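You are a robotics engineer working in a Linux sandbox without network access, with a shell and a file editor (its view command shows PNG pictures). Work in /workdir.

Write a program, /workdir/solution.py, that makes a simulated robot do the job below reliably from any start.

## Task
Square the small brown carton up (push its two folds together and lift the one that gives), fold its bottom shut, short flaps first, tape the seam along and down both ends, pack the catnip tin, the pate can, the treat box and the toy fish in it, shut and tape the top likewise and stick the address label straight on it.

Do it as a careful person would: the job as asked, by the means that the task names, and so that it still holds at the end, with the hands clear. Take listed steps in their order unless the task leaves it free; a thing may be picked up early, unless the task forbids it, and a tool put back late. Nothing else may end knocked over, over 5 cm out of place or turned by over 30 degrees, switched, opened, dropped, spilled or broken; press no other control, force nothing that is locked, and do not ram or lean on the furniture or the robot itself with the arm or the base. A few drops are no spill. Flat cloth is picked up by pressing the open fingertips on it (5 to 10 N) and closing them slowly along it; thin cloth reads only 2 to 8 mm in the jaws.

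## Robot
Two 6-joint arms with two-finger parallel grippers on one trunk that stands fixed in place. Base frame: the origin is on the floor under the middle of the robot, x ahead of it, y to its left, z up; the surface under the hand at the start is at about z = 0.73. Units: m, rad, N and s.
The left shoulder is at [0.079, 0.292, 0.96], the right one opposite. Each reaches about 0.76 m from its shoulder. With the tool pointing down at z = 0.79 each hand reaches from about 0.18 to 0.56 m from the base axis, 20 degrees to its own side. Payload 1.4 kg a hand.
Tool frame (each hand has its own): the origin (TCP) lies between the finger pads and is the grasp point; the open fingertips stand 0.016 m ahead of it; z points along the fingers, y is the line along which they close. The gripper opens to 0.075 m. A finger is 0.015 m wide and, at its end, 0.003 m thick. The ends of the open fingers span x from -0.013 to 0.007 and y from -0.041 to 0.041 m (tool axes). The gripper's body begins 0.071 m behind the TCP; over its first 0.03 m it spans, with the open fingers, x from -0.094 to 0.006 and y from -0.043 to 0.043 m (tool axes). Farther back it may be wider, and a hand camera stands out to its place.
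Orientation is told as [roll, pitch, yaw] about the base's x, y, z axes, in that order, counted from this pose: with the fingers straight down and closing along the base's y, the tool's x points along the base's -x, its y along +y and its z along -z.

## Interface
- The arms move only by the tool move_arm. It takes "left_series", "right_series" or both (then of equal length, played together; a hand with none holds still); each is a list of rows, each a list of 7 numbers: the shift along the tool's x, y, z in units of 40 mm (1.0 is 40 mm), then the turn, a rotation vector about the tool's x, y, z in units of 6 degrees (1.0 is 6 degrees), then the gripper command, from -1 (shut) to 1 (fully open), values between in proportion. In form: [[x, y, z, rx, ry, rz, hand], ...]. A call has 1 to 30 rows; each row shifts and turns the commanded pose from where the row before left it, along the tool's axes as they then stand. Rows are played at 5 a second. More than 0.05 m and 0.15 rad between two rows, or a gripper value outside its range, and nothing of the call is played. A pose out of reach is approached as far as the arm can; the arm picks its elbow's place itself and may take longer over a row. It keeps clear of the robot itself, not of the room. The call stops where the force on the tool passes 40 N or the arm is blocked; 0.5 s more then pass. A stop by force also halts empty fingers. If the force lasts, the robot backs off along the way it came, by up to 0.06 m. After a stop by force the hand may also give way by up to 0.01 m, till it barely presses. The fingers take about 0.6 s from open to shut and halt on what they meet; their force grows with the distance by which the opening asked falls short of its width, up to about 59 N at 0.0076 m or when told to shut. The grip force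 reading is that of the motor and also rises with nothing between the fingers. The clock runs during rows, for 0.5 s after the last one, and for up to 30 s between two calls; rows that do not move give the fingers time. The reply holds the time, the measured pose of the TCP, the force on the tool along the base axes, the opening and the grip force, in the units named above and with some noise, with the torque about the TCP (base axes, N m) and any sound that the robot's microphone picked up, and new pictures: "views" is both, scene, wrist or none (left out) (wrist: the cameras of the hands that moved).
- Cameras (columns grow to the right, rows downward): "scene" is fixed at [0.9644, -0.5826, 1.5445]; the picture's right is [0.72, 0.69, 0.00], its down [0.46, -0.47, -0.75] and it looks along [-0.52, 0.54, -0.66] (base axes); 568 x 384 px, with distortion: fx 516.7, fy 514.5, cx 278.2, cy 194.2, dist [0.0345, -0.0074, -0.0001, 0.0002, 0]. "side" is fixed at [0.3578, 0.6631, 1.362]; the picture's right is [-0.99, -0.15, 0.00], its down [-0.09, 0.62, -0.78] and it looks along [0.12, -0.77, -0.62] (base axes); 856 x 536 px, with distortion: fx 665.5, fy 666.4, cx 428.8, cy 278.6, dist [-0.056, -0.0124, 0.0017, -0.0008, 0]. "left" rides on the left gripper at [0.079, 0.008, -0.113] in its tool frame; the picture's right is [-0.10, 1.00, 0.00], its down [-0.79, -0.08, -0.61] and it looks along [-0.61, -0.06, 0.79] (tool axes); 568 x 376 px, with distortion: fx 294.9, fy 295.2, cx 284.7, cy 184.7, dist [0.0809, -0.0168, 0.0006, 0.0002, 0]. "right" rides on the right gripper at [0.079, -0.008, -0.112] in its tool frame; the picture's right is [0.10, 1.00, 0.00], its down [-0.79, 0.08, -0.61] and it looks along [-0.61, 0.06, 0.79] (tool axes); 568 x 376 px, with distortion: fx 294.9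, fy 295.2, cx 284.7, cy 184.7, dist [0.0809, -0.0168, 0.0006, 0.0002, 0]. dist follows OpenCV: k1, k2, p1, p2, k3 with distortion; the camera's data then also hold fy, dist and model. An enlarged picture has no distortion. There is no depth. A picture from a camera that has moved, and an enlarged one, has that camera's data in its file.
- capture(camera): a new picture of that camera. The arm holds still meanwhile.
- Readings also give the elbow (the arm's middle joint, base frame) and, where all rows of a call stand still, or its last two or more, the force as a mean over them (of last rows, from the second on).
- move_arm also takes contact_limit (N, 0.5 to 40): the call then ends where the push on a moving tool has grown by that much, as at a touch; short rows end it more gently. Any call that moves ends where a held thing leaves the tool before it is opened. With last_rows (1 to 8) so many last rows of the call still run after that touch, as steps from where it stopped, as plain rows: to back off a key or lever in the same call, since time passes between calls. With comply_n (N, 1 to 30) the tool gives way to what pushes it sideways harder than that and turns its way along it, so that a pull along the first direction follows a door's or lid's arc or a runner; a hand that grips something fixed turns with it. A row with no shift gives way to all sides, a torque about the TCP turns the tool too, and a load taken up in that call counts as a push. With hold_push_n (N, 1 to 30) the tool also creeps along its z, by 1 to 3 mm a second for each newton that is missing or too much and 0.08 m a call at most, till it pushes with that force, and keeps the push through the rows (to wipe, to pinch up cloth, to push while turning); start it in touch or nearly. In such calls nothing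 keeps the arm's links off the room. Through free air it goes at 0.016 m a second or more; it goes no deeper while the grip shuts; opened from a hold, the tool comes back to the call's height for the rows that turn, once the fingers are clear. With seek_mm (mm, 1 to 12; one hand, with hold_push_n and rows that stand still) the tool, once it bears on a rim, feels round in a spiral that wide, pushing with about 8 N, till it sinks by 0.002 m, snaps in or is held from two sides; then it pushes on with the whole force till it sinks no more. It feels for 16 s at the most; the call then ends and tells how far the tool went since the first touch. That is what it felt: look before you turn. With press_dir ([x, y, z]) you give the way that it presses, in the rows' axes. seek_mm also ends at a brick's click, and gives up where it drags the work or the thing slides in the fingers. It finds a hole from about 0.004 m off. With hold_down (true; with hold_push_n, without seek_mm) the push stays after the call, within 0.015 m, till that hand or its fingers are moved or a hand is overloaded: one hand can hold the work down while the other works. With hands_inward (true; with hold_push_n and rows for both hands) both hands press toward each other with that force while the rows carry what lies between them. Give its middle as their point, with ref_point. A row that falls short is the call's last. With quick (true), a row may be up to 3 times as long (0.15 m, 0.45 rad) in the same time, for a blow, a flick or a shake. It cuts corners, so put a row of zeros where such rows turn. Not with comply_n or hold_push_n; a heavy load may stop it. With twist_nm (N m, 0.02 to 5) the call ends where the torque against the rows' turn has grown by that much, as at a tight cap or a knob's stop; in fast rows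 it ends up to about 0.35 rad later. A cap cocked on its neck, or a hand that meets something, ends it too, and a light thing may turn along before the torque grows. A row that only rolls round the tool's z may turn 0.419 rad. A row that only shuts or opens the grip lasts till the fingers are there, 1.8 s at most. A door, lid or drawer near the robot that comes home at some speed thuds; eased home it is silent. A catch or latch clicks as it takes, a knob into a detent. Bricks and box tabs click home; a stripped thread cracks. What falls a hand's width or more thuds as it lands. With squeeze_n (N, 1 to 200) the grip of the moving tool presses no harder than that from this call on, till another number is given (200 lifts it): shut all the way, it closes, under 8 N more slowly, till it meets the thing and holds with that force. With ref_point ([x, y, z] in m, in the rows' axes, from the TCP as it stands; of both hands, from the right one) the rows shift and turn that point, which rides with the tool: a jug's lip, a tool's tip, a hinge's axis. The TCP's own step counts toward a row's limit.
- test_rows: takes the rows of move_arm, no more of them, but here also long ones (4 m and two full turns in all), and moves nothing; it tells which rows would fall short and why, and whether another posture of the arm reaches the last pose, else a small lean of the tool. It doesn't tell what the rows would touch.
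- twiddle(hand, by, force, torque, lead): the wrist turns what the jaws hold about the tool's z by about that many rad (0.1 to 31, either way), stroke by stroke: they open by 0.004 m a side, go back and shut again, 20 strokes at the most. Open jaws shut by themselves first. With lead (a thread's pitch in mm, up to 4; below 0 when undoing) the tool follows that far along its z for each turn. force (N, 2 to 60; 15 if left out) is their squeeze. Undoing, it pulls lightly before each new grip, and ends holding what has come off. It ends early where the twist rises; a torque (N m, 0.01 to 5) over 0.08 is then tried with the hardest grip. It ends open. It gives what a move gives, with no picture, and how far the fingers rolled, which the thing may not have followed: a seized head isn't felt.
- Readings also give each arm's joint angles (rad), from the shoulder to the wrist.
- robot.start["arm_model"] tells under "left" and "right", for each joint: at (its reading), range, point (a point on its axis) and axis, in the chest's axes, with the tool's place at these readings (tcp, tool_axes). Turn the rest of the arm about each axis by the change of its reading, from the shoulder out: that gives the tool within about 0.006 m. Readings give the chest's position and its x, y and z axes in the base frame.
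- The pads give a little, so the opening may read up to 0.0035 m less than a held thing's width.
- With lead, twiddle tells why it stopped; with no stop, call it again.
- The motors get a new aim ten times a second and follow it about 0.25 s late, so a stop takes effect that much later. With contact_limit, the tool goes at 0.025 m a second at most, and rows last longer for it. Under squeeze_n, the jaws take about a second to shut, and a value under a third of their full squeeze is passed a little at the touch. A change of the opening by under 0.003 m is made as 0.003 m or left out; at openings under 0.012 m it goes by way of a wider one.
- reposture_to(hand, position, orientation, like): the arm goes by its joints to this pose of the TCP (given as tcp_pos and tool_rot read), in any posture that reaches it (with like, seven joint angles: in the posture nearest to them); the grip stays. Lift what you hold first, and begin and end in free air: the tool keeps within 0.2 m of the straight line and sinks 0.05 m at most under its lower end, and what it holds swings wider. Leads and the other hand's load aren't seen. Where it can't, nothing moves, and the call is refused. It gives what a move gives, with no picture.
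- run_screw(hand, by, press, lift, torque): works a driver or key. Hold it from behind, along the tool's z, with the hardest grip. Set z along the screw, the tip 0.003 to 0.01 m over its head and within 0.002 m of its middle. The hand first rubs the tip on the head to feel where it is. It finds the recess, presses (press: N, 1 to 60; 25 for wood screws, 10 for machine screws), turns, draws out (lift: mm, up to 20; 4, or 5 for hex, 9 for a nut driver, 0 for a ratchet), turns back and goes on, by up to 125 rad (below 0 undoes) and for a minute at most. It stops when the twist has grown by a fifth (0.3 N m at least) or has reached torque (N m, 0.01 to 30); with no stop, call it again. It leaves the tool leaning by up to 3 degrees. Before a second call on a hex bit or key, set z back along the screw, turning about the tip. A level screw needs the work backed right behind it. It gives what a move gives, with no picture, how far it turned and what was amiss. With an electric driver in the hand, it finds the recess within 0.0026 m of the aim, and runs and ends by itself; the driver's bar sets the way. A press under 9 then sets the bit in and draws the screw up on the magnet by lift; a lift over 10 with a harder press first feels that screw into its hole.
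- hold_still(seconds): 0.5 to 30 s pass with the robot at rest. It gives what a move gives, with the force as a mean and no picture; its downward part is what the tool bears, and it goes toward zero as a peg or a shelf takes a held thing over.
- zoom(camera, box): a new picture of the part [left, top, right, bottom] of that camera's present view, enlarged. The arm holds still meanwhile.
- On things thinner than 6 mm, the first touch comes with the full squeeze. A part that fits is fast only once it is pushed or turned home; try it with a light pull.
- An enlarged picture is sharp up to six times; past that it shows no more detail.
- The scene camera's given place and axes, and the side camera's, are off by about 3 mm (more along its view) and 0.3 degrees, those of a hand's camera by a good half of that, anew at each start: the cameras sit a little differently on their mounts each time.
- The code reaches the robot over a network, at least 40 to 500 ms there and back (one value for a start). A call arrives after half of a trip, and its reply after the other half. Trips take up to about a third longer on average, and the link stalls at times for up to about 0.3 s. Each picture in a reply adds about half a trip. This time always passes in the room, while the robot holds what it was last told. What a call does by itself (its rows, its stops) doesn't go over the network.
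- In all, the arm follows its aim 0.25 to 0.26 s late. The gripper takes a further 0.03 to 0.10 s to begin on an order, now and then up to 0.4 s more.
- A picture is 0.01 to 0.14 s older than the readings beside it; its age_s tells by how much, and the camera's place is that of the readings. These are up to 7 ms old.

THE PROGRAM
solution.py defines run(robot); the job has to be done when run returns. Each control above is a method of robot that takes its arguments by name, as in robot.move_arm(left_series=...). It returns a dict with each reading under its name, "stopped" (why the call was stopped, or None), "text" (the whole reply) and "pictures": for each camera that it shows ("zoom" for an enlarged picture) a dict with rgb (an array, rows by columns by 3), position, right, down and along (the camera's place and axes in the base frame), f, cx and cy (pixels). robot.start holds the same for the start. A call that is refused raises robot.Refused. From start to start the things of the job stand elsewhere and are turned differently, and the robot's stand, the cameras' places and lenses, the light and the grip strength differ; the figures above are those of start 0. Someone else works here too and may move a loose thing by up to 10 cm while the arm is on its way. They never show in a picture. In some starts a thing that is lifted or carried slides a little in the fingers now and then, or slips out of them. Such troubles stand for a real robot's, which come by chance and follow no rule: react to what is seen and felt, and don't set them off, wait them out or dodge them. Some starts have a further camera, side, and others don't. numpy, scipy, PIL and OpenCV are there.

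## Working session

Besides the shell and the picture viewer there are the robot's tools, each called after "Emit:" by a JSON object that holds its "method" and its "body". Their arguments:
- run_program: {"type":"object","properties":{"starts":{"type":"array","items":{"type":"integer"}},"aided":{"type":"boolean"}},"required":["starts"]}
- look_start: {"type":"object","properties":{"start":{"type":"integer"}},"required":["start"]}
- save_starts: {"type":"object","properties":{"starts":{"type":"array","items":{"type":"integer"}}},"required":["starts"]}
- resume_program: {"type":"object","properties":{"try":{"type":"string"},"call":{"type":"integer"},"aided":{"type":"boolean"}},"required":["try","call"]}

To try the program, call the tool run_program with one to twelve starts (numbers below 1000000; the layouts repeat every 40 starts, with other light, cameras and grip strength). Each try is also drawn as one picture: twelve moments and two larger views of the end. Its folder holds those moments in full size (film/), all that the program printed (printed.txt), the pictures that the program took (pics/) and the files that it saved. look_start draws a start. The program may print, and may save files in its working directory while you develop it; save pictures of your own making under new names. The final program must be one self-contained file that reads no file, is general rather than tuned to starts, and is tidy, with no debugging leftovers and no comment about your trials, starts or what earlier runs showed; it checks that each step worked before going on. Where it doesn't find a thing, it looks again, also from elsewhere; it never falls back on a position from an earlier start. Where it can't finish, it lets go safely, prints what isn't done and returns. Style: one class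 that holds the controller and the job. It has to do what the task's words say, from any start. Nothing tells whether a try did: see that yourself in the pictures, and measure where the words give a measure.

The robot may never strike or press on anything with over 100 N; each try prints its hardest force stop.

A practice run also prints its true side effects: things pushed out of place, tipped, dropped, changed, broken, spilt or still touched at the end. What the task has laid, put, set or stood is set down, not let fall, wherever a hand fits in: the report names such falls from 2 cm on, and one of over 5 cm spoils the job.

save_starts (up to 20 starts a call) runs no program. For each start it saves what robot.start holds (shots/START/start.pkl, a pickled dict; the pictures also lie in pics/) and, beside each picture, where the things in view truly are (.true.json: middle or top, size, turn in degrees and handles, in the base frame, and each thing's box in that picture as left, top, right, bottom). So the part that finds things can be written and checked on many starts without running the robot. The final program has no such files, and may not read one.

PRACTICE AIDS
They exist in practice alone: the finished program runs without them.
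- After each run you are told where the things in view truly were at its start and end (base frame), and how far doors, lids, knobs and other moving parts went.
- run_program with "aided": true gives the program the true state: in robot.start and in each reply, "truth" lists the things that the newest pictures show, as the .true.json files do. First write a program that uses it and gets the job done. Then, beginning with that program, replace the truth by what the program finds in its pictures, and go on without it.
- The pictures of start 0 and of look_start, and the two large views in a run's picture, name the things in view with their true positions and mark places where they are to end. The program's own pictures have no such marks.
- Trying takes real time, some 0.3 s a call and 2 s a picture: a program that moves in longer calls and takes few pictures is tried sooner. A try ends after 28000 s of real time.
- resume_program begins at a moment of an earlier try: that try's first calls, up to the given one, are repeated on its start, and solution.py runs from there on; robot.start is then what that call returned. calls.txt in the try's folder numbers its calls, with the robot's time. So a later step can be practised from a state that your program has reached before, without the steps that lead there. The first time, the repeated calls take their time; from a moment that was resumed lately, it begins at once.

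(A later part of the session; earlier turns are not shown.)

```bash
cd /workdir && cat src/50_control.py src/55_planning.py src/90_job.py
```

```text
class Packer:
    """The controller of both arms and the job that they do."""

    def __init__(self, robot):
        self.robot = robot
        self.reply = robot.start
        self.command = {h: read_pose(self.reply, h) for h in HANDS}
        self.goal = {h: joints_for(h, self.command[h]) for h in HANDS}
        self.opening = {h: FULL_OPENING for h in HANDS}
        self.drift = {h: np.zeros(6) for h in HANDS}  # the way each joint last moved, -1 to 1
        self.trim = {h: np.zeros(6) for h in HANDS}
        self.push = {}  # by hand: a force to exert, and its place in the tool's frame
        self.carried = {}  # by hand: a thing's name, and the tool's pose in that thing's frame
        self.errors = {h: np.zeros(16) for h in HANDS}
        self.mount = {h: inverse(self.command[h]) @ stated_pose(self.reply["pictures"][h]) for h in HANDS}
        self.tint, self.lens, self.pictures = dict.fromkeys(HANDS), {}, []
        self.things, self.mislaid = {}, []
        self.solids = {"table": [(pose((0.7, 0, MAT - 0.02)), vec(0.55, 1, 0.02))],
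                       "stand": [(pose(middle), vec(*half)) for middle, half in STAND]}
        self.front, self.side = 0.15, 0.6  # the mat's near and left edges
        self.shear, self.flaps = FLAT, np.zeros((2, 4))
        self.carton_seen = self.taped = self.label_laid = self.label_pressed = False
        self.gun_home = self.gun_rest = self.label_hold = None

    # ------------------------------------------------------------ where the hands are

    def effort(self, hand, q):
        """Joint torques for what the hand carries and pushes."""
        forces = [self.push[hand]] if hand in self.push else []
        if hand in self.carried:
            name, grasp = self.carried[hand]
            forces.append((WEIGHT[name] * Z, apply(inverse(grasp), GUN_BALANCE * (name == GUN))))
        return sum((force @ jacobian(hand, q, point)[:3] for force, point in forces), np.zeros(6))

    def joints(self, hand):
        q = joints_for(hand, read_pose(self.reply, hand))
        return q - BACKLASH * self.drift[hand] - FLEX * self.effort(hand, q)

    def here(self, hand):
        """Where the tool truly is."""
        return true_pose(hand, self.joints(hand), self.errors[hand])

    def aim(self, hand):
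        """Where the tool was last sent."""
        return true_pose(hand, self.goal[hand], self.errors[hand])

    def solve(self, hand, T):
        return true_joints(hand, T, self.errors[hand])

    # ------------------------------------------------------------ moving

    def order(self, hand, q):
        """The pose to command so that the joints come to rest at q."""
        q = np.clip(q + max(JOINT_LOW[2] - q[2], 0) * vec(0, -0.5, 1, -0.5, 0, 0), JOINT_LOW, JOINT_HIGH)
        step = q - self.goal[hand]
        drift = np.clip(self.drift[hand] + step / 0.004, -1, 1)
        self.trim[hand] = self.trim[hand] * np.exp(-abs(step) / 0.3 - abs(drift - self.drift[hand]))
        self.goal[hand], self.drift[hand] = q, drift
        weight, effort = own_weight(hand, q), self.effort(hand, q)
        friction = FRICTION + FRICTION_PER_NM * abs(weight) + BACKLASH
        lead = SAG * weight + effort * (1 / STIFFNESS + FLEX) + 0.9 * friction * drift + self.trim[hand]
        return chain(hand, np.clip(q + lead, JOINT_LOW, JOINT_HIGH))[0]

    def send(self, tracks, again=3, **options):
        """Play joint tracks of equal length, one entry a row.

        A call also ends at a mere jolt, or when something slides between the jaws. The rest is then played,
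        unless a hand is off its way or has lost what it held.
        """
        require(min(joint_margin(q) for track in tracks.values() for q in track) > -0.3, "a pose is out of reach")
        self.carton_seen = False
        rows, entry_of_row = {h: [] for h in tracks}, []
        for index, entries in enumerate(zip(*tracks.values())):
            orders = {h: self.order(h, q) for h, q in zip(tracks, entries)}
            parts = 1 + int(max(max(np.divide(apart(self.command[h], T), (0.048, 0.145))) for h, T in orders.items()))
            entry_of_row += [index] * parts
            for hand, T in orders.items():
                begin = self.command[hand]
                for part in range(1, parts + 1):
                    reached = blend(begin, T, part / parts)
                    step = inverse(self.command[hand]) @ reached
                    grip = -1 if hand in self.carried else np.clip(2 * self.opening[hand] / FULL_OPENING - 1, -1, 1)
                    rows[hand].append(np.r_[step[:3, 3] / 0.04, rotvec(step[:3, :3]) / np.radians(6), grip].tolist())
                    self.command[hand] = reached
        for first in range(0, len(entry_of_row), 30):
            self.reply = self.robot.move_arm(**{h + "_series": r[first:first + 30] for h, r in rows.items()}, **options)
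            stop = self.reply["stopped"] or "out of reach" * ("out of reach" in self.reply["text"])
            if not stop:
                continue
            tracks = {h: tracks.get(h, [self.goal[h]] * (entry_of_row[-1] + 1)) for h in HANDS}
            self.take_up(anchored="now the measured one" in stop)
            row = re.search(r"row (\d+)", stop)
            index = entry_of_row[min(first + int(row[1]), len(entry_of_row)) - 1] if row else -1
            astray = max(apart(self.here(h), true_pose(h, tracks[h][index], self.errors[h]))[0] for h in HANDS)
            require(again and (astray < 0.03 or "left the tool" in stop), f"a move did not finish: {stop}")
            for hand in list(self.carried):
                self.reply = self.robot.hold_still(seconds=1)
                self.check_hold(hand)
            return self.send({h: [*track[index:], track[-1]] for h, track in tracks.items()}, again - 1, **options)

    def take_up(self, anchored):
        """Go on from where a stopped call has left both hands."""
        for hand in HANDS:
            self.drift[hand], self.trim[hand] = np.zeros(6), np.zeros(6)
            self.command[hand], self.goal[hand] = read_pose(self.reply, hand), self.joints(hand)
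            if not anchored:
                with contextlib.suppress(self.robot.Refused):
                    self.robot.reposture_to(hand=hand, position=self.reply[hand + "_tcp_pos"],
                                            orientation=self.reply[hand + "_tool_rot"])

    def move(self, speed=0.12, **paths):
        """Take each named hand in straight lines through a pose or a list of poses, in step."""
        paths = {h: [self.aim(h)] + (p if isinstance(p, list) else [p]) for h, p in paths.items()}
        tracks = {h: [] for h in paths}
        for leg in range(len(next(iter(paths.values()))) - 1):
            length = max(max(np.multiply(apart(p[leg], p[leg + 1]), (1, 0.25))) for p in paths.values())
            count = max(1, int(np.ceil(length / (0.2 * speed) - 0.01)))
            for hand, p in paths.items():
                tracks[hand] += [self.solve(hand, blend(p[leg], p[leg + 1], (i + 1) / count)) for i in range(count)]
        self.send(tracks)

    def turn_joints(self, **ends):
        count = 2 + int(max(np.max(abs(q - self.goal[h])) for h, q in ends.items()) / 0.1)
        self.send({h: np.linspace(self.goal[h], q, count + 1)[1:] for h, q in ends.items()})

    def stay(self, *hands, rows=1, **options):
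        """Give the hands time, and their present push and opening."""
        self.send({h: [self.goal[h]] * rows for h in hands}, **options)

    def settle(self, *hands, point=TIP * Z, within=0.0015, tries=4):
        """Work off what friction has left between a point of each tool and its aim.

        Joints go on in their last direction where that will do, as turning one back is less exact.
        """
        scale = vec(1, 1, 1, 0.07, 0.07, 0.07)
        for _ in range(tries):
            late = []
            for hand in hands:
                here, aim, q = self.here(hand), self.aim(hand), self.joints(hand)
                error = scale * np.r_[apply(aim, point) - apply(here, point), rotvec(aim[:3, :3] @ here[:3, :3].T)]
                if np.linalg.norm(error) < within:
                    continue
                way = np.where(self.drift[hand] < 0, -1.0, 1.0)
                J = scale[:, None] * jacobian(hand, q, point) * way
                steps = nnls(np.vstack([np.c_[J, -J], np.diag([0.03] * 6 + [0.12] * 6)]), np.r_[error, np.zeros(12)])[0]
                onward, back = np.minimum(steps[:6], 0.04), np.minimum(steps[6:], 0.04)
                turned = back > 0.0025
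                self.trim[hand] = np.where(turned, q - self.goal[hand] - way * back, self.trim[hand] + way * onward)
                self.drift[hand] = np.where(turned, -way, np.where(onward > 0.001, way, self.drift[hand]))
                late.append(hand)
            if not late:
                return
            self.stay(*late)

    def grip(self, squeeze=200, **openings):
        """Set the jaws of each named hand and give them time."""
        self.opening.update(openings)
        self.stay(*openings, rows=2, squeeze_n=squeeze)

    def jaws(self, hand):
        return self.reply[hand + "_opening"]

    def lag(self, hand):
        """From where the fingertips are to where they were sent."""
        return apply(self.aim(hand), TIP * Z) - apply(self.here(hand), TIP * Z)

    # ------------------------------------------------------------ choosing poses and ways

    def posture(self, hand, T):
        """Joint angles for a pose, good enough for planning. Near full stretch they have to be exact."""
        errors = self.errors[hand]
        q = joints_for(hand, shifted(T, -errors[6:9] - errors[12:15])) - errors[:6]
        return self.solve(hand, T) if q[2] < 1.1 and joint_margin(q) > 0 else q

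    def held_balls(self, hand):
        if hand not in self.carried:
            return np.zeros((0, 4))
        name, grasp = self.carried[hand]
        if name in HELD_BALLS:
            return placed(inverse(grasp), HELD_BALLS[name])
        middle, half = PARTS[name][0]
        return placed(inverse(grasp), outline(2 * half[0], 2 * half[1], middle[2] - half[2]))

    def balls(self, hand, q=None):
        errors = self.errors[hand]
        opening = GRIPPED[self.carried[hand][0]] if hand in self.carried else self.opening[hand]
        carried = np.vstack([hand_balls(hand, opening), self.held_balls(hand)])
        balls = arm_balls(hand, (self.goal[hand] if q is None else q) + errors[:6], carried)
        return balls + np.r_[errors[6:9] + errors[12:15], 0]

    def boxes(self, *but, also=()):
        """Everything that is in the way, the table first."""
        return stacked([box for name, boxes in self.solids.items() if name not in but for box in boxes] + list(also))

    def ease(self, hand, poses, boxes, arms=(), least=-np.inf):
        """1 where the joints and the arm have all the room they need in these poses, under 0 where they have none.

        The fingertips and what they hold may touch the table. The reckoning is cut short once it is under `least`.
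        """
        postures = [self.posture(hand, T) for T in poses]
        ease = min(1, min(map(joint_margin, postures)) / EASY_MARGIN)
        for q in postures:
            if ease <= least:
                break
            balls = self.balls(hand, q)
            gaps = ball_gaps(balls, boxes)
            gaps[0, :12] += np.repeat((1, 0.018, 0.008), 4)
            gaps[0, HAND_BALLS:-LINK_BALLS] = 1
            ease = min(ease, min([gaps.min()] + [gap_between(balls, arm) for arm in arms]) / EASY_GAP)
        return ease

    @staticmethod
    def best(rate, *choices, enough=0.97):
        """The best rating and the picks that give it, one from each list; the first that are good `enough` will do."""
        top, chosen = -np.inf, None
        for picks in itertools.product(*choices):
            rating = rate(top + 0.02, *picks)
            if rating > top + 0.02:
                top, chosen = rating, picks
            if top >= enough:
                break
        return top, chosen

    def pick(self, hand, plan, *choices, but=(), also=(), enough=0.97):
        """The choices for which `plan` gives the easiest poses."""
        boxes = self.boxes(*but, also=also)
        ease, picks = self.best(lambda least, *p: self.ease(hand, plan(*p), boxes, least=least), *choices, enough=enough)
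        self.note("pick", hand, round(ease, 2), picks)  #dev
        require(ease >= 0, f"the {hand} arm has no room for its next move")
        return picks

    def way_room(self, hand, stops, boxes, arm, least):
        """By how much an arm has more room than it needs on its way through these postures."""
        legs = [np.linspace(a, b, 1 + int(abs(b - a) @ JOINT_REACH / 0.015), endpoint=False) for a, b in zip(stops, stops[1:])]
        way = np.vstack(legs + [stops[-1]])

        def gap(q):
            balls = self.balls(hand, q)
            return min(ball_gaps(balls, boxes).min(), gap_between(balls, arm))

        count = np.arange(len(way))
        needs = np.minimum(np.minimum(gap(way[0]) + 0.002 * count, gap(way[-1]) + 0.002 * count[::-1]) - 0.004, 0.025)
        room = np.inf
        for i in np.argsort(count % 4, kind="stable"):
            room = min(room, gap(way[i]) - needs[i])
            if room <= least:
                break
        return room

    def route(self, hand, end):
        """The shortest way of an arm to a posture round whatever is in the way: its spare room, and its stops."""
        begin, boxes, arm = self.goal[hand], self.boxes(), self.balls(OTHER[hand])
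        lifts = [lift * vec(0, -1, 0, 0, 0, 0) for lift in (0, 0.15, 0.3, 0.5, 0.8)]
        detours = np.random.default_rng(0).normal(vec(0, -0.3, 0, 0, 0, 0), 0.4, (200, 6))
        ways = [[begin + a, end + b] for a in lifts for b in lifts] + [[(begin + end) / 2 + d] for d in detours[:100]]
        ways += [[begin + a / 2, end + b / 2] for a, b in zip(detours, detours[::-1])]
        ways = [np.array([begin, *np.clip(way, JOINT_LOW, JOINT_HIGH), end]) for way in ways]
        most, chosen = -np.inf, None
        for stops in sorted(ways, key=lambda stops: np.linalg.norm(np.diff(stops, axis=0) * JOINT_REACH, axis=1).sum()):
            room = self.way_room(hand, stops, boxes, arm, most)
            if room > most:
                most, chosen = room, stops
            if most >= 0:
                break
        return most, chosen

    def travel(self, hand, end):
        room, stops = self.route(hand, end)
        if room < 0: self.note("travel", hand, "room", room)  #dev
        require(room > -0.02, f"the {hand} arm finds no free way")
        legs = [np.linspace(a, b, 2 + int(abs(b - a).max() / 0.1))[1:] for a, b in zip(stops, stops[1:])]
        self.send({hand: np.vstack(legs)})

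    def reach(self, hand, T, within=0.004):
        self.travel(hand, self.solve(hand, T))
        self.settle(hand, within=within, tries=3)

    def park(self, *hands):
        """Take arms out of the way; one that is boxed in by the other goes second."""
        away = [hand for hand in hands if not np.allclose(self.goal[hand], PARKED * MIRROR[hand])]
        if len(away) == 2 and self.route(away[0], PARKED * MIRROR[away[0]])[0] < 0:
            away.sort(key=lambda hand: -self.route(hand, PARKED * MIRROR[hand])[0])
        for hand in away:
            self.travel(hand, PARKED * MIRROR[hand])

    # ------------------------------------------------------------ the job

    def back_off(self, park=True):
        """Take the hands off what they press or pinch, set down what they carry and park them."""
        def retreat(hand):
            here, boxes = self.here(hand), self.boxes(*self.things)
            ends = [shifted(here @ pose(-back * Z), 0.02 * Z) for back in (0.045, 0.02, 0)]
            return [here] * 3 + [*self.best(lambda least, T: self.ease(hand, [T], boxes), ends, enough=0)[1]]

        working = [h for h in HANDS if h in self.push or CARTON in self.solids
                   and ball_gaps(self.balls(h), stacked(self.solids[CARTON])).min() < 0.004]
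        self.push.clear()
        if working:
            self.opening.update({h: max(self.opening[h], 0.03) for h in working})
            self.move(0.08, **{h: retreat(h) for h in working})
        for hand in sorted(HANDS, key=lambda h: h in self.carried):
            if hand in self.carried and self.carried[hand][0] != LABEL:
                self.put_down(hand, self.things[self.carried[hand][0]])
            if park:
                self.park(hand)
        while self.mislaid:
            name = self.mislaid.pop()
            self.find(name, self.things[name][:3, 3])

    def achieve(self, done, act, tries=4, park=True):
        """Act until a check shows that a step is done."""
        complaint = "repeated tries had no effect"
        for _ in range(tries):
            if done():
                return
            for action in (act, lambda: self.back_off(park)):
                try:
                    action()
                except (RuntimeError, self.robot.Refused) as trouble:
                    complaint = str(trouble)
                    self.troubled(complaint)  #dev
        require(done(), complaint)

    def put_gun_back(self):
        self.lay_gun(self.gun_home)
        self.park(LEFT)

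    def steps(self):
        return (("finding the things", self.survey),
                ("clearing the mat", self.clear_mat),
                ("squaring the carton up", self.square_up),
                ("standing it on end", self.stand_up),
                ("folding the bottom's short flaps", self.fold_short_flaps),
                ("laying the tape gun ready", self.turn_gun),
                ("folding the bottom's long flaps", self.fold_long_flaps),
                ("taping the bottom", self.tape_end),
                ("turning the carton over", self.turn_over),
                ("packing the goods", self.pack),
                ("folding the top's short flaps", self.fold_short_flaps),
                ("folding the top's long flaps", self.fold_long_flaps),
                ("taping the top", self.tape_end),
                ("putting the tape gun back", self.put_gun_back),
                ("sticking the label on", self.stick_label))

    def do_job(self):
        """Take the steps in their order. If one cannot be done, let go, tidy up and say what is left."""
        for index, (_, step) in enumerate(self.steps()):
            try:
                step()
            except (RuntimeError, self.robot.Refused) as trouble:
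                for tidy in [self.back_off] + [self.put_gun_back] * (self.gun_rest is not None):
                    with contextlib.suppress(RuntimeError, self.robot.Refused):
                        tidy()
                print(f"Stopped: {trouble}. Not done: {', '.join(name for name, _ in self.steps()[index:])}.")
                return
        print("The carton is packed, taped and labelled.")


def run(robot):
    Packer(robot).do_job()
```

```bash
cd /workdir && cat src/10_geometry.py src/15_bodies.py
```

```text
def require(condition, complaint):
    if not condition:
        raise RuntimeError(complaint)


# ---------------------------------------------------------------- geometry

def vec(*values):
    return np.array(values, float)


def unit(v):
    return np.asarray(v, float) / np.linalg.norm(v)


def heading(angle):
    return vec(np.cos(angle), np.sin(angle), 0)


def wrap(angle, period=2 * np.pi):
    return (angle + period / 2) % period - period / 2


def rot(v):
    return cv2.Rodrigues(np.asarray(v, float))[0]


def rotvec(R):
    return Rotation.from_matrix(R).as_rotvec()


def pose(p=(0, 0, 0), R=np.eye(3)):
    T = np.eye(4)
    T[:3, :3], T[:3, 3] = R, p
    return T


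def level(x, y, z, yaw):
    return pose((x, y, z), rot(yaw * Z))


def yaw_of(T):
    return np.arctan2(T[1, 0], T[0, 0])


def inverse(T):
    return pose(-T[:3, :3].T @ T[:3, 3], T[:3, :3].T)


def apply(T, points):
    return np.asarray(points, float) @ T[:3, :3].T + T[:3, 3]


def shifted(T, by):
    return pose(T[:3, 3] + by, T[:3, :3])


def blend(A, B, t):
    turn = rotvec(A[:3, :3].T @ B[:3, :3])
    return pose(A[:3, 3] + t * (B - A)[:3, 3], A[:3, :3] @ rot(t * turn))


def apart(A, B):
    """Distance and angle between two poses."""
    cosine = (np.trace(A[:3, :3].T @ B[:3, :3]) - 1) / 2
    return np.linalg.norm((A - B)[:3, 3]), np.arccos(np.clip(cosine, -1, 1))


def tool(tip, along, closing):
    """Tool pose with the fingertips at `tip`, the fingers `along` and the jaws `closing`."""
    z = unit(along)
    x = unit(np.cross(closing, z))
    return pose(tip - TIP * z, np.stack([x, np.cross(z, x), z], 1))


def pad_on(hand, point, across, tilt, lean, opening):
    """Tool pose with the end of the outer finger's pad on `point`, for two hands that face each other.

    `across` runs from the right hand to the left. The fingers `tilt` toward the other hand and `lean` ahead.
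    """
    along = -SIGN[hand] * across * np.sin(tilt) - rot(-lean * across) @ Z * np.cos(tilt)
    return tool(point, along, across) @ pose((0.002, -SIGN[hand] * opening / 2, 0))


def grasp_on(name, yaw, tilt=0.0, lean=0.0):
    """Tool pose in the frame of one of the goods. The camera is toward `yaw`; `tilt` raises it."""
    R = rot(yaw * Z) @ rot(lean * X) @ rot(-tilt * Y) @ rot(np.pi * X)
    return pose((0.005 * (name == FISH), 0, max(SIZE[name][2] - 0.014, 0.011)), R) @ pose((0.002, 0, -0.008))


def grasp_yaws(name):
    return np.arange(0, 2 * np.pi, np.pi / 9 if name in ROUND else np.pi)


def hovering(T, height=HOVER):
    return [T, shifted(T, height * Z)]


def stowed(name):
    """The poses of one of the goods and of the tool that sets it down, in the upright carton's frame."""
    along, across, _, tilt = STOWAGE[name]
    place = pose((along, across, BOARD / 2 - SHORT_HINGE))
    grasp = grasp_on(name, np.pi * (along < 0), tilt, PACKING_LEAN * np.sign(along * across))
    return place, shifted(place @ grasp, PACKING_LEAN * GRIPPED[name] / 3 * Z)


def fold_pose(K, first, hand, shear, skew):
    """Tool pose with a fingertip's edge on a fold of the lying carton, as its walls go from `first` to `shear`.

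    The left fold stays on the mat and slides toward the right one, which rises.
    """
    along, inward = K[:3, 0], rot(skew * Z) @ K[:3, 0] * SIGN[hand]
    slid = 0.6 * WIDTH * (np.cos(first) - max(np.cos(shear), 0)) - (LENGTH + WIDTH * np.cos(first)) / 2
    point, tilt = np.r_[K[:2, 3], MAT + BOARD] + slid * along, max(0.55, (shear - 1.05) * (hand == LEFT))
    if hand == RIGHT:
        point += (LENGTH + WIDTH * np.cos(shear)) * along + (WIDTH * np.sin(shear) - 0.0007) * Z
    T = tool(point, inward * np.sin(tilt) - Z * np.cos(tilt), -SIGN[hand] * inward) @ pose(0.002 * X)
    return shifted(T, -(0.003 + FOLD_OPENING[hand] / 2) * (inward * np.cos(tilt) + Z * np.sin(tilt)))


def gun_grasp(flipped, tilt=0.0):
    """Tool pose in the gun's frame; flipped, the camera is toward the roller. The fingers `tilt` toward the roller."""
    return pose((0.05 if flipped else 0.026 + 0.045 * tilt, 0, -0.009), rot(-tilt * Y) @ DOWN @ rot(flipped * np.pi * Z))


def gun_at(run, tilt=None):
    """The gun's pose in the seam's frame once its roller has `run` so far past the middle, and the normal there.

    The handle tilts ahead toward the far end, so that the blade keeps off the tape.
    """
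    turn = np.sign(run) * np.clip((abs(run) - SEAM_END) / ROLLER_RADIUS, 0, SQUARE)
    normal = vec(np.sin(turn), 0, np.cos(turn))
    touch = vec(np.clip(run, -SEAM_END, SEAM_END), 0, min(0, SEAM_END + ROLLER_RADIUS * SQUARE - abs(run)))
    R = rot((tilt or np.interp(run, (0, 0.1), (0.1, 0.88))) * Y) @ np.stack([-Z, -X, Y], 1)
    return pose(touch + ROLLER_RADIUS * normal - R @ ROLLER, R), normal


def label_grasp(skew, pitch, flip):
    """Tool pose in the label's frame that pinches its free end, or a corner there if the fingers are skewed."""
    tip = vec(-0.015, -0.026 * np.clip(skew / 0.6, -1, 1), 0)
    return pose(-0.028 * X, rot(pitch * Y)) @ tool(tip, heading(skew), flip * Z) @ pose(0.002 * X)


def press_pose(along, across, bearing, tilt):
    """Tool pose in the seam's frame with both fingertips on the carton's top."""
    return level(along, across, 0, bearing) @ tool(0 * Z, X * np.sin(tilt) - Z * np.cos(tilt), Y)


def dabs(place, spots, tilt, bearing, roll):
    """Tool poses that press the fingertips on one spot of the label after the other."""
    return [shifted(place @ press_pose(*spot, bearing, tilt) @ level(0, 0, 0, roll), up * Z)
            for spot in spots for up in (0.018, -0.008, 0.018)]


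# ---------------------------------------------------------------- kinematics

def chain(hand, q):
    """Tool pose, and a point on each joint's axis with that axis."""
    out, across = heading(q[0]), heading(q[0] + np.pi / 2)

    def link(angle):
        return out * np.sin(angle) + Z * np.cos(angle)

    base = vec(0.06, 0.3 * SIGN[hand], 0.96)
    shoulder = base + 0.02 * out
    elbow = shoulder + UPPER_ARM * link(q[1])
    wrist = elbow + FOREARM * link(q[1] + q[2] - FOREARM_BEND)
    ahead, hinge = link(q[1:4].sum()), link(q[1:4].sum() - np.pi / 2)
    centre = wrist + WRIST * ahead
    z = ahead * np.cos(q[4]) + across * np.sin(q[4])
    side = across * np.cos(q[4]) - ahead * np.sin(q[4])
    c, s = np.cos(q[5]), np.sin(q[5])
    R = np.stack([side * s - hinge * c, side * c + hinge * s, z], 1)
    return (pose(centre + R @ WRIST_TO_TCP, R),
            np.array([base, shoulder, elbow, wrist, centre, centre]),
            np.array([Z, across, across, across, hinge, z]))


def joints_for(hand, T):
    """Joint angles for a tool pose; they lie outside their ranges where it is out of reach."""
    R = T[:3, :3]
    centre = T[:3, 3] - R @ WRIST_TO_TCP - vec(0.06, 0.3 * SIGN[hand], 0.96)
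    azimuth = np.arctan2(centre[1], centre[0])
    out, across = heading(azimuth), heading(azimuth + np.pi / 2)
    pitch = np.arctan2(R[:, 2] @ out, R[2, 2]) % (2 * np.pi)
    hinge = Z * np.sin(pitch) - out * np.cos(pitch)
    r, h = centre @ out - 0.02 - WRIST * np.sin(pitch), centre[2] - WRIST * np.cos(pitch)
    c = (r * r + h * h - UPPER_ARM ** 2 - FOREARM ** 2) / (2 * UPPER_ARM * FOREARM)
    bend = np.arccos(max(c, -1)) if c < 1 else -np.sqrt(2 * (c - 1))
    shoulder = np.arctan2(r, h) - np.arctan2(FOREARM * np.sin(bend), UPPER_ARM + FOREARM * np.cos(bend))
    elbow = bend + FOREARM_BEND
    return vec(azimuth, shoulder, elbow, pitch - shoulder - elbow,
               np.arcsin(np.clip(R[:, 2] @ across, -1, 1)), np.arctan2(R[:, 1] @ hinge, -R[:, 0] @ hinge))


def joint_margins(q):
    """How far each joint is from its limits. Near full stretch the elbow counts by the reach that is left."""
    margins = np.minimum(q - JOINT_LOW, JOINT_HIGH - q)
    bend = q[2] - FOREARM_BEND
    margins[2] = min(margins[2], bend * abs(bend) - (JOINT_LOW[2] - FOREARM_BEND) ** 2)
    return margins


def joint_margin(q):
    return joint_margins(q).min()


def jacobian(hand, q, point=(0, 0, 0)):
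    """Motion of a point of the tool, and the tool's turn, for each joint."""
    T, points, axes = chain(hand, q)
    return np.vstack([np.cross(axes, apply(T, point) - points).T, axes.T])


def own_weight(hand, q):
    """Torque of the arm's own weight on each joint."""
    _, p, axes = chain(hand, q)
    centres = np.array([p[0], (p[1] + p[2]) / 2, (p[2] + p[3]) / 2, (p[3] + p[4]) / 2 + 0.03 * axes[4],
                        p[4], p[4] + 0.08 * axes[5]])
    weights = 9.81 * np.triu(np.tile([0, 1.3, 0.95, 0.45, 0.4, 0.65], (6, 1)))
    moments = weights @ centres - weights.sum(1)[:, None] * p
    return axes[:, 1] * moments[:, 0] - axes[:, 0] * moments[:, 1]


def base_error(hand, q, twist):
    """The shift and turn of the whole arm that its readings leave out in this posture."""
    speed = np.r_[twist[:3] + np.cross(twist[3:], chain(hand, q)[0][:3, 3] - WORK_CENTRE), twist[3:]]
    J = jacobian(hand, q)
    change = abs(J.T @ np.linalg.solve(J @ J.T + 1e-6 * np.eye(6), speed)).max()
    part = twist * TWIST_LIMIT / max(change, TWIST_LIMIT)
    return pose(WORK_CENTRE + part[:3], rot(part[3:])) @ pose(-WORK_CENTRE)


def link_errors(hand, q, errors):
    return errors[:6] + FLEX * (1 + errors[15]) * own_weight(hand, q)


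def true_pose(hand, q, errors):
    """Tool pose at joint readings q. The errors are joint offsets, base twist, shift and extra flex."""
    return pose(errors[12:15]) @ base_error(hand, q, errors[6:12]) @ chain(hand, q + link_errors(hand, q, errors))[0]


def true_joints(hand, T, errors):
    """Joint readings at which the tool truly has this pose."""
    T = shifted(T, -errors[12:15])
    q = joints_for(hand, shifted(T, -errors[6:9])) - errors[:6]
    for _ in range(3):
        q = joints_for(hand, inverse(base_error(hand, q, errors[6:12])) @ T) - link_errors(hand, q, errors)
    return q


def fit_arm(hand, sights, mount, grid_shift):
    """An arm's errors and its camera's mount, from joint readings with camera poses on the grid."""
    spread = np.r_[0.01, 0.015, 0.015, 0.07, 0.07, 0.07, [0.02] * 3, [0.012] * 3, 0.006, 0.006, 0.003, 0.3,
                   [0.0017] * 3, [0.003] * 3]
    usual = np.r_[np.zeros(12), grid_shift, np.zeros(7)]
    floor = np.diag([0.0025] * 3 + [0.0006] * 3) ** 2
    weights = [np.linalg.inv(np.linalg.cholesky(np.linalg.inv(information) + floor)) for _, _, information in sights]

    def mounted(x):
        return pose(x[16:19]) @ mount @ pose(R=rot(x[19:]))

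    def misfit(x, rough):
        rows = []
        for (q, camera, _), weight in zip(sights, weights):
            T = true_pose(hand, q, x)
            model = T @ mounted(x)
            turn, slip = rotvec(camera[:3, :3] @ model[:3, :3].T), (camera - model)[:3, 3]
            if rough:
                unread = (T - chain(hand, q)[0])[:3, 3] - grid_shift
                rows.append(np.r_[turn / 0.005, unread[:2] / 0.012, slip[2] / 0.002])
            else:
                rows.append(weight @ np.r_[turn, wrap(slip[:2], GRID), slip[2]])
        return np.r_[np.ravel(rows), (x - usual) / spread]

    x = usual
    for rough, loss in ((True, "soft_l1"), (False, "soft_l1"), (False, "cauchy")):
        x = least_squares(misfit, x, args=(rough,), loss=loss, f_scale=2, x_scale=spread, max_nfev=30).x
    return x[:16], mounted(x)


def read_pose(reply, hand):
    turn = Rotation.from_euler("xyz", reply[hand + "_tool_rot"]).as_matrix()
    return pose(reply[hand + "_tcp_pos"], turn @ DOWN)


# ---------------------------------------------------------------- bodies
# Arms and what they hold are balls (x, y, z, radius); other things are boxes (pose, half size).

def hand_balls(hand, opening):
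    """Balls that cover a gripper and its camera, in the tool's frame, fingertips first."""
    finger = FINGER_BALLS + vec(0, opening / 2, 0, 0)
    return np.vstack([np.stack([finger, finger * vec(1, -1, 1, 1)], 1).reshape(-1, 4),
                      BODY_BALLS * vec(1, SIGN[hand], 1, 1)])


def placed(T, balls):
    return np.column_stack([apply(T, balls[:, :3]), balls[:, 3]])


def arm_balls(hand, q, carried):
    """Balls that cover an arm in posture q, with those that its tool carries first."""
    T, points, axes = chain(hand, q)
    links = np.vstack([points[4] + np.outer((0.045, 0.072), axes[4]), np.linspace(points[3], points[2], 6),
                       points[2] + np.outer((0.18, 0.36), points[1] - points[2])])
    return np.vstack([placed(T, carried), np.column_stack([links, [0.034] * 2 + [LINK_RADIUS] * 8])])


def ball_gaps(balls, boxes):
    """The gaps from each of the stacked boxes to each ball."""
    frames, halves = boxes
    beyond = abs((balls[None, :, :3] - frames[:, None, :3, 3]) @ frames[:, :3, :3]) - halves[:, None]
    return np.linalg.norm(np.maximum(beyond, 0), axis=2) + np.minimum(beyond.max(2), 0) - balls[:, 3]


def stacked(boxes):
    return [np.array(part) for part in zip(*boxes)]


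def box_corners(boxes):
    signs = np.array(list(itertools.product((-1, 1), repeat=3)))
    return np.array([apply(T, signs * half) for T, half in boxes])


def outline(length, width, height):
    """Points round a level rectangle, as balls of no size."""
    x, y = (np.linspace(-size / 2, size / 2, 2 + int(size / 0.025)) for size in (length, width))
    return np.array([(a, b, height, 0) for a in x for b in y if abs(a) == length / 2 or abs(b) == width / 2])


def gap_between(a, b):
    """The gap between two arms, less the berth that the robot itself keeps round their links."""
    radii = [balls[:, 3] + LINK_BERTH * (balls[:, 3] == LINK_RADIUS) for balls in (a, b)]
    return np.min(cdist(a[:, :3], b[:, :3]) - radii[0][:, None] - radii[1])


def carton_panels(K, shear, flaps):
    """The four walls, then the flaps of the end that is worked on, then the other flaps; long and short in turn.

    K has x along the long walls and z toward the end that is worked on. A panel's y points out of the carton.
    """
    c, s = np.cos(shear), np.sin(shear)
    long = level(-WIDTH / 2 * c, -WIDTH / 2 * s - BOARD / 2, 0, np.pi), LENGTH / 2, LONG_HINGE
    short = level(LENGTH / 2 + BOARD / 2 * s, -BOARD / 2 * c, 0, np.pi + shear), WIDTH / 2, SHORT_HINGE
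    sides = [(K @ half_turn @ T, half, hinge) for half_turn in (np.eye(4), np.diag([-1.0, -1, 1, 1]))
             for T, half, hinge in (long, short)]
    panels = [(T, vec(half, BOARD / 2, hinge)) for T, half, hinge in sides]
    for end, angles in zip((1, -1), flaps):
        panels += [(T @ pose(end * hinge * Z, rot(end * angle * X)) @ pose(end * FLAP / 2 * Z),
                    vec(half - SLOT, BOARD / 2, FLAP / 2)) for (T, half, hinge), angle in zip(sides, angles)]
    return panels
```

```bash
cd /workdir && cat dev/f1.py dev/devlib.py sm.sh nt.sh; ls runs | tail -15; df -h /workdir | tail -1
```

```text
def experiment(s):
    import time; t0=time.time()
    s.watch=(); s.step=getattr(s,'step',0)
    while s.step<min(len(s.steps()),LAST):
        f=s.steps()[s.step][1]; n=f.__name__
        if n=='turn_over': s.end='top'; s.carton_seen=not MOCK
        if MOCK: print(n)
        f(); s.step+=1; s.mark('%d'%s.step); s.note('DONE',n,'real %.0f cpu %.0f'%(time.time()-t0,time.process_time()))
    s.watch=('address label','','red tape gun'); s.snap('done',s.things[CARTON][:3,3],.4)
LAST=99
def noisy(name,mean,sd):
    f=getattr(Packer,name)
    def g(s,*a):
        r=f(s,*a)
        if MOCK and NOISE:
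            e=NOISE*RNG.normal(mean,sd); K=s.things[CARTON]; M=level(*(K[:2,3]+e[:2]/1000),0,np.radians(e[2]))@pose(-K[:3,3]*(1,1,0))
            for k in [n for n in SIZE if s.is_packed(n)]+[CARTON]: s.remember(k,M@s.things[k])
        return r
    setattr(Dev,name,g)
for a in (('drag_flat',(0,0,0),(9,10,4)),('push_folds',(0,-22,0),(5,7,2)),('tip_up',(-10,0,-2),(6,6,3)),('shift_carton',(0,0,0),(5,5,2)),('slide_carton',(0,0,0),(5,5,2)),('roll_over',(-5,0,0),(5,5,3)),
          ('fold_pair',(6,0,-1),(4,4,2)),('crease',(5,0,0),(3,3,2)),('spread_pair',(5,0,0),(4,4,2))): noisy(*a)


import pickle, base64, zlib, traceback
np.set_printoptions(precision=3, suppress=True, linewidth=220)
import os; MOCK=os.getcwd().startswith('/tmp/mock')
PATIENCE=4; Trouble=RuntimeError; NOISE=float(os.environ.get("NOISE",0)); RNG=np.random.default_rng(int(os.environ.get("SEED",0))+sum(map(ord,os.getcwd())))
DATA=[]; QUIET=False
class Tap:
    """Counts calls, logs them, keeps the newest truth."""
    def __init__(s, robot): s.r=robot; s.start=robot.start; s.Refused=robot.Refused; s.n=0; s.truth={}; s.log=[]; s.owner=None; s.t=0; s.shots=dict.fromkeys(HANDS,0); s.cartons={}
    def __getattr__(s, name):
        def f(**k):
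            r=getattr(s.r,name)(**k); s.n+=1; s.t=r.get('time',s.t)
            if r.get('pictures'):
                for t in r.get('truth') or []: s.truth[t['name']]=dict(t,call=s.n)
                for h in HANDS: s.shots[h]+=h in r['pictures']
                C={t['name'].replace('small brown carton','').strip():t for t in r.get('truth') or []}
                if sum(k.endswith(('flap','wall')) for k in C)>=4: s.cartons,s.carton_call=C,s.n
            o=s.owner
            if 'time' in r: s.log.append(dict(n=s.n,r={a:b for a,b in r.items() if a not in('pictures','truth')},cmd=dict(o.command),goal=dict(o.goal),drift=dict(o.drift),moved=[h for h in HANDS if h+'_series' in k]))
            odd=[l for l in r.get('text','').split('\n') if not l.startswith(('time','stops so far','left_','right_','chest','left joints allow','right joints allow','heard: rip')) and 'of its own' not in l and l.strip()]
            if odd and name!='capture': o.note('TEXT',' | '.join(odd)[:400])
            return r
        return f
class Dev(Packer):
    def __init__(s, robot):
        s.out=open('notes.txt','w'); tap=Tap(robot); tap.owner=s
        if STATE:
            s.__dict__.update(pickle.loads(zlib.decompress(base64.b64decode(STATE)))); s.robot=tap; tap.n=s.calls; s.reply=s.reply if MOCK else robot.start
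        else: Packer.__init__(s,tap)
    def note(s,*a):
        a=[[round(float(y),2) if isinstance(y,float) else y for y in x] if isinstance(x,(list,tuple)) else x for x in a]
        print('[%d %.0fs]'%(s.robot.n,s.robot.t),*[round(float(x),4) if isinstance(x,float) else x for x in a],file=s.out,flush=True)
        if MOCK and a and isinstance(a[0],str) and a[0] in('near','RANGE','pick','travel','TROUBLE'): print(' ',s.robot.n,*a)
    def mark(s,name):
        s.reply=s.robot.hold_still(seconds=0.5); s.calls=s.robot.n
        d={k:v for k,v in s.__dict__.items() if k not in('robot','out')}; d['pictures']=[]; d['lens']={h:{k:v for k,v in p.items() if k not in('rgb','layers')} for h,p in s.lens.items()}
        pickle.dump(d,open('ck_%s.pkl'%name,'wb'))
    def w(s,*p): return vec(*p)+s.off
    def record(s,kind,arg,pics):
        meta=[dict({k:v for k,v in p.items() if k not in('rgb','layers')},hidden=cv2.imencode('.png',p['hidden'].astype(np.uint8))[1]) for p in pics]
        for p in pics: cv2.imwrite('w_%s_%d.jpg'%p['id'],p['rgb'][:,:,::-1],[cv2.IMWRITE_JPEG_QUALITY,96,cv2.IMWRITE_JPEG_SAMPLING_FACTOR,cv2.IMWRITE_JPEG_SAMPLING_FACTOR_444])
        DATA.append(dict(kind=kind,arg=arg,pics=meta,n=s.robot.n,state=pickle.loads(pickle.dumps({k:getattr(s,k,None) for k in('things','shear','flaps','carried','front','side','end','step','mount')})),here={h:s.here(h) for h in HANDS}))
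    def snap(s,name,at=None,size=0.5,cams=('scene','side')):
        cams=[c for c in (cams if len(cams)>1 else ('side','scene')) if c in s.robot.start['pictures']][:len(cams)]
        for c in cams:
            if at is None: p=s.robot.capture(camera=c)['pictures'][c]
            else:
                if not hasattr(s,'fixed'): s.fixed={}
                if c not in s.fixed:
                    p=s.robot.capture(camera=c)['pictures'][c]; s.fixed[c]=dict(p,pose=stated_pose(p),rgb=None,shape=p['rgb'].shape)
                p=s.fixed[c]; u,v=project(p,vec(*at)); H,W=p['shape'][:2]; r=min(W/2,p['f']*size/2/np.linalg.norm(p['pose'][:3,3]-at))
                u=np.clip(u,r,W-r); v=np.clip(v,r*H/W,H-r*H/W)
                p=s.robot.zoom(camera=c,box=[int(u-r),int(v-r*H/W),int(u+r),int(v+r*H/W)])['pictures']['zoom']
            cv2.imwrite('s%04d_%s_%s.jpg'%(s.robot.n,name,c),p['rgb'][:,:,::-1])
        s.tell(name,len(cams))
    def tell(s,name,back=2):
        T={k:t for k,t in s.robot.truth.items() if t['call']>s.robot.n-back}; o=[]
        for k,t in sorted(T.items()):
            k=k.replace('small brown carton','').strip()
            if 'now' in t: o.append('%s=%.0f'%(''.join(x[0] for x in k.split()[:2]),t['now']))
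            elif k in getattr(s,'watch',('','red tape gun')) or k not in('','red tape gun','inside','catnip tin','pate can','treat box','toy fish','address label','label feeder'): o.append('%s%s y%s t%s'%(k,t.get('centre'),t.get('yaw'),t.get('tilt')))
        s.note('SNAP',name,' '.join(o))
    def jaws(s,h): return .05 if MOCK else Packer.jaws(s,h)
    def here(s,h): return s.aim(h) if MOCK else Packer.here(s,h)
    def troubled(s,c):
        s.note('TROUBLE',c,' < '.join(x.split()[-1] for x in re.findall(r'line \d+, in \w+',traceback.format_exc())[::-1])); s.snap('trouble',(.45,.05,.85),.8,('scene',))
        s.troubles=getattr(s,'troubles',0)+('not where it was' not in c and 'not in the hand' not in c)
        if s.troubles>=PATIENCE: raise KeyError('too much trouble')
    def send(s,tracks,*a,**o):
        W={}
        for h in tracks:
            q=min(tracks[h],key=joint_margin)
            if joint_margin(q)<0: s.note('RANGE',h,q.round(2))
        if MOCK and hasattr(s,'solids'):
            for i in range(len(next(iter(tracks.values())))):
                A={h:s.balls(h,tracks[h][i] if h in tracks else None) for h in HANDS}
                W['arms']=min(W.get('arms',1),gap_between(*A.values()))
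                for h in tracks:
                    for k,b in s.solids.items():
                        if k!='carton': W[h+' '+k]=min(W.get(h+' '+k,1),ball_gaps(A[h][12:HAND_BALLS] if k=='table' or k in GRIPPED or s.label_hold else A[h],stacked(b)).min())
            W={k:round(v*1000) for k,v in W.items() if v<.001}
            if W: s.note('near',W)
        Packer.send(s,tracks,*a,**o)
    def keep(s,name,p): pickle.dump(p,open('p_%s.pkl'%name,'wb')); return p
    def err(s,name,*hands):
        for h in hands:
            A,B=s.here(h),s.aim(h); s.note(name,h,'tip',apply(A,TIP*Z),'err mm',((apply(A,TIP*Z)-apply(B,TIP*Z))*1000).round(1),'deg',np.degrees(rotvec(A[:3,:3]@B[:3,:3].T)).round(1),'F',s.reply[h+'_contact_force'],'open',s.reply[h+'_opening'])
def run(robot):
    s=Truthful(robot)
    try: experiment(s)
    except Exception:
        s.note('FAIL',' < '.join(re.findall(r'line \d+, in \w+',traceback.format_exc())[::-1]),traceback.format_exc().strip().split('\n')[-1]); s.err('end',*HANDS); s.snap('end',(.45,.05,.85),.8)
        if MOCK: print(traceback.format_exc()[-900:])
    s.note('END'); pickle.dump(s.robot.log,open('log.pkl','wb')); pickle.dump(DATA,open('data.pkl','wb'))
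def truths(s,since,key=None):
    get=lambda:{k.replace('small brown carton','').strip():t for k,t in s.robot.truth.items() if t['call']>since}
    if (key not in get()) if key else sum(k.endswith(('flap','wall')) for k in get())<4: s.robot.capture(camera='scene')
    return get()
def carton_truth(s,T):
    th=[t['now'] if k!='back wall' else 180-t['now'] for k,t in T.items() if k.endswith('wall')]; th=np.radians(th[0] if th else 90); c,n,t=np.cos(th),np.sin(th),.00175
    W=dict(front=vec(0,0,0),left=vec(.105-.075*c+t*n,.075*n+t*(1+c),0),right=vec(-.105-.075*c-t*n,.075*n+t*(1-c),0),back=vec(-.15*c,.15*n+2*t,0)); m=sum(W.values())/4; P=[];Q=[]
    for k,e in T.items():
        a=(k or 'front wall').split()
        if a[-1]=='wall': P.append(W[a[0]]-m); Q.append(e['centre'])
        if a[-1]=='flap': P.append(W[a[0]]-m+Z*(1 if a[1]=='top' else -1)*(.0507 if a[0] in('front','back') else .047)); Q.append(e['pivot'])
    P,Q=np.array(P),np.array(Q); R=Rotation.align_vectors(Q-Q.mean(0),P-P.mean(0))[0].as_matrix()
    K=pose(s.w(*(Q.mean(0)-R@P.mean(0))),R); A={k.replace('small brown carton ',''):t for k,t in s.robot.truth.items()}
    F=np.radians([[A.get('%s %s flap'%(a,e),{}).get('now',0) for a in ('front','left','back','right')] for e in ('top','bottom')])
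    if s.end=='bottom': K,F=K@pose(R=rot(np.pi*Y)),F[::-1,[0,3,2,1]]
    else: th=np.pi-th; F[1]=np.pi/2
    old=s.things.get(CARTON,pose(R=np.stack([-Y,Z,-X],1)))
    if (K[2,1]<0 if th<.3 else np.trace(K[:3,:2].T@old[:3,:2])<0): K,F=K@level(0,0,0,np.pi),np.roll(F,2,axis=1)
    return K,th,F
def thing_truth(s,name,t):
    yaw=np.radians(t['yaw'])
    if name==GUN: return level(*s.w(*t['handles'][0]),yaw)
    if name==FEEDER: return level(*s.w(*t['centre']),yaw+np.pi/2)@inverse(ON_FEEDER)
    old=yaw_of(s.things[name]) if name in s.things else 0
    return level(*s.w(*t['centre'][:2],t['foot_top_z'][0]),old if name in ROUND else yaw if name==FISH else old+wrap(yaw+np.pi/2-old,np.pi))
KEY={GUN:'red tape gun',FEEDER:LABEL}
class Truthful(Dev):
    """perception drives; in aided runs it is compared with the truth and overruled where it is far off"""
    def attempt(s,f,*a):
        n=s.robot.n
        if MOCK: return None
        if 'truth' not in s.robot.start: return f(s,*a) and None
        try: f(s,*a)
        except Trouble as e: s.note('BAD',str(e))
        return n
    def check(s,name,n):
        if n is None: return
        k=KEY.get(name,name); T=truths(s,n,k)
        if k not in T: return s.note('no truth',name)
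        G=thing_truth(s,name,T[k]); P=s.things.get(name,np.eye(4)); d,a=apart(G,P); bad=d>.006 or a>.1
        for r in DATA:
            if r['n']>n: r.setdefault('truth',{}).setdefault(name,G)
        if bad or d>.003 or a>.04: s.note('BAD' if bad else 'off',name,((P-G)[:3,3]*1000).round(),round(np.degrees(a),1),'tilt',T[k]['tilt'])
        if bad:
            s.remember(name,G)
            if name==FEEDER: s.remember(LABEL,G@ON_FEEDER)
    def check_carton(s,n):
        if n is None: return
        if not MOCK and s.robot.carton_call<getattr(s,'touched',0): return s.note('no truth')
        K,th,F=carton_truth(s,truths(s,n) if MOCK else s.robot.cartons); P=s.things.get(CARTON,np.eye(4)); d,a=apart(K,P); e=max(d/.006,a/.05,abs(th-s.shear)/.09,abs(F-s.flaps)[0].max()/.14*(K[2,2]>.5))
        for r in DATA:
            if r['n']>n: r.setdefault('truth',{}).setdefault(CARTON,(K,th,F))
        if e>.5: s.note('BAD' if e>1 else 'off','carton',K[:3,3],'yaw %.0f up %.2f shear %.0f'%(np.degrees(yaw_of(K)),K[2,2],np.degrees(th)),np.degrees(F).round().astype(int).ravel())
        if e>1: s.shear,s.flaps=th,F; s.remember(CARTON,K)
        s.carton_seen=True
    def park(s,*hands):
        for h in hands:
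            if not MOCK and 'truth' in s.robot.start and CARTON in s.things and np.linalg.norm(s.aim(h)[:3,3]-s.things[CARTON][:3,3])<.33 and s.step>1:
                s.touched=s.robot.n-4; s.robot.capture(camera='scene')
            Dev.park(s,h)
    def survey(s):
        s.end='bottom'; s.off=np.zeros(3)
        if MOCK:
            s.turn_joints(left=PARKED,right=PARKED*MIRROR[RIGHT]); s.opening={h:0. for h in HANDS}; s.lens={h:s.look(h) for h in HANDS}; n=0; L=s.robot.start['layout']; s.front,s.side=L['front'],L['side']; s.remember(CARD,L['card']); s.solids['table']=[(pose((s.front+.415,s.side-.725,MAT-.02)),vec(.44,.735,.02))]
        else: n=s.attempt(Dev.survey)
        if n is None: return
        if not MOCK: s.off=np.median([s.things[k][:3,3]-s.robot.truth[k]['centre'] for k in SIZE if k in s.things],0)*(1,1,0); s.note('offset',s.off,s.grid_shift)
        for name in (FEEDER,GUN,*SIZE): s.check(name,n)
        s.gun_home=s.things[GUN]; s.check_carton(n)
    def see(s,name,hand): s.check(name,s.attempt(Dev.see,name,hand))
    def find(s,name,near):
        if s.gun_home is None: return Dev.find(s,name,near)
        s.check(name,s.attempt(Dev.find,name,near))
    def see_carton(s):
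        if not s.carton_seen:
            if MOCK: s.park(*[h for h in HANDS if h not in s.carried])
            s.check_carton(s.attempt(Dev.see_carton))
        s.carton_seen=True; return True
    def see_gun_in_hand(s):
        G=s.carried[LEFT][1]; n=s.attempt(Dev.see_gun_in_hand)
        if n is None: return
        t=truths(s,n,'red tape gun')['red tape gun']; a,b=apply(G@inverse(s.here(LEFT)),[s.w(*t['handles'][0]),s.w(*t['centre'])]); ang=-np.arctan2((b-a)[2],(b-a)[0])
        M=pose(a*[1,0,1],rot(ang*Y)); P=G@inverse(s.carried[LEFT][1]); DATA[-1]['truth']=pose(a,rot(ang*Y))
        s.note('grip true',round(np.degrees(ang),1),(a*1000).round(),'seen',np.degrees(rotvec(P[:3,:3])[1]).round(1),(P[:3,3]*1000).round())
        if np.linalg.norm(apply(M,ROLLER)-apply(P,ROLLER))>.006: s.carried[LEFT]=GUN,inverse(M)@G
    def see_tape(s):
        return MOCK or Dev.see_tape(s) or 'truth' in s.robot.start and s.robot.truth['small brown carton front %s flap'%s.end]['now']>85 and not s.note('BAD tape')
    def label_waits(s): return not s.label_laid if MOCK else Dev.label_waits(s)
    def see_label(s):
        if MOCK: s.see_carton(); return s.things[LABEL][2,3]>.82
        return Dev.see_label(s)
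#!/bin/sh
# sm.sh RUN: one compact line per event of each start
for d in $(ls -d runs/$1_start* | sort -t t -k3 -n); do echo "== $d: $(grep DONE $d/notes.txt | tail -1)"; grep -E "TROUBLE|FAIL${2:+|$2}" $d/notes.txt | grep -v "too much" | sed -E 's/ (require|check_hold|send) <//g; s/ < achieve.*//; s/line [0-9]+, in //g; s/ < experiment < run//; s/^\[([0-9]+) [0-9]+s\]/\1/; s/TROUBLE //; s/; the commanded pose is now the measured one//' | cut -c1-${3:-170}; done
nt () 
{ 
    awk -v a=$2 -v b=$3 '{n=substr($1,2)+0} n>=a&&n<=b' runs/$1/notes.txt | sed -E 's/^\[([0-9]+) [0-9]+s\]/\1/' | grep -v -E "^[0-9]+ (SNAP|roll )" | cut -c1-${4:-130}
}
065_start55
065_start71
066_start55
067_start111
067_start12
067_start14
067_start16
067_start17
067_start18
067_start19
067_start4
067_start5
067_start66
067_start9
067_start95
/dev/vda        252G  5.1G   77G   7% /
```

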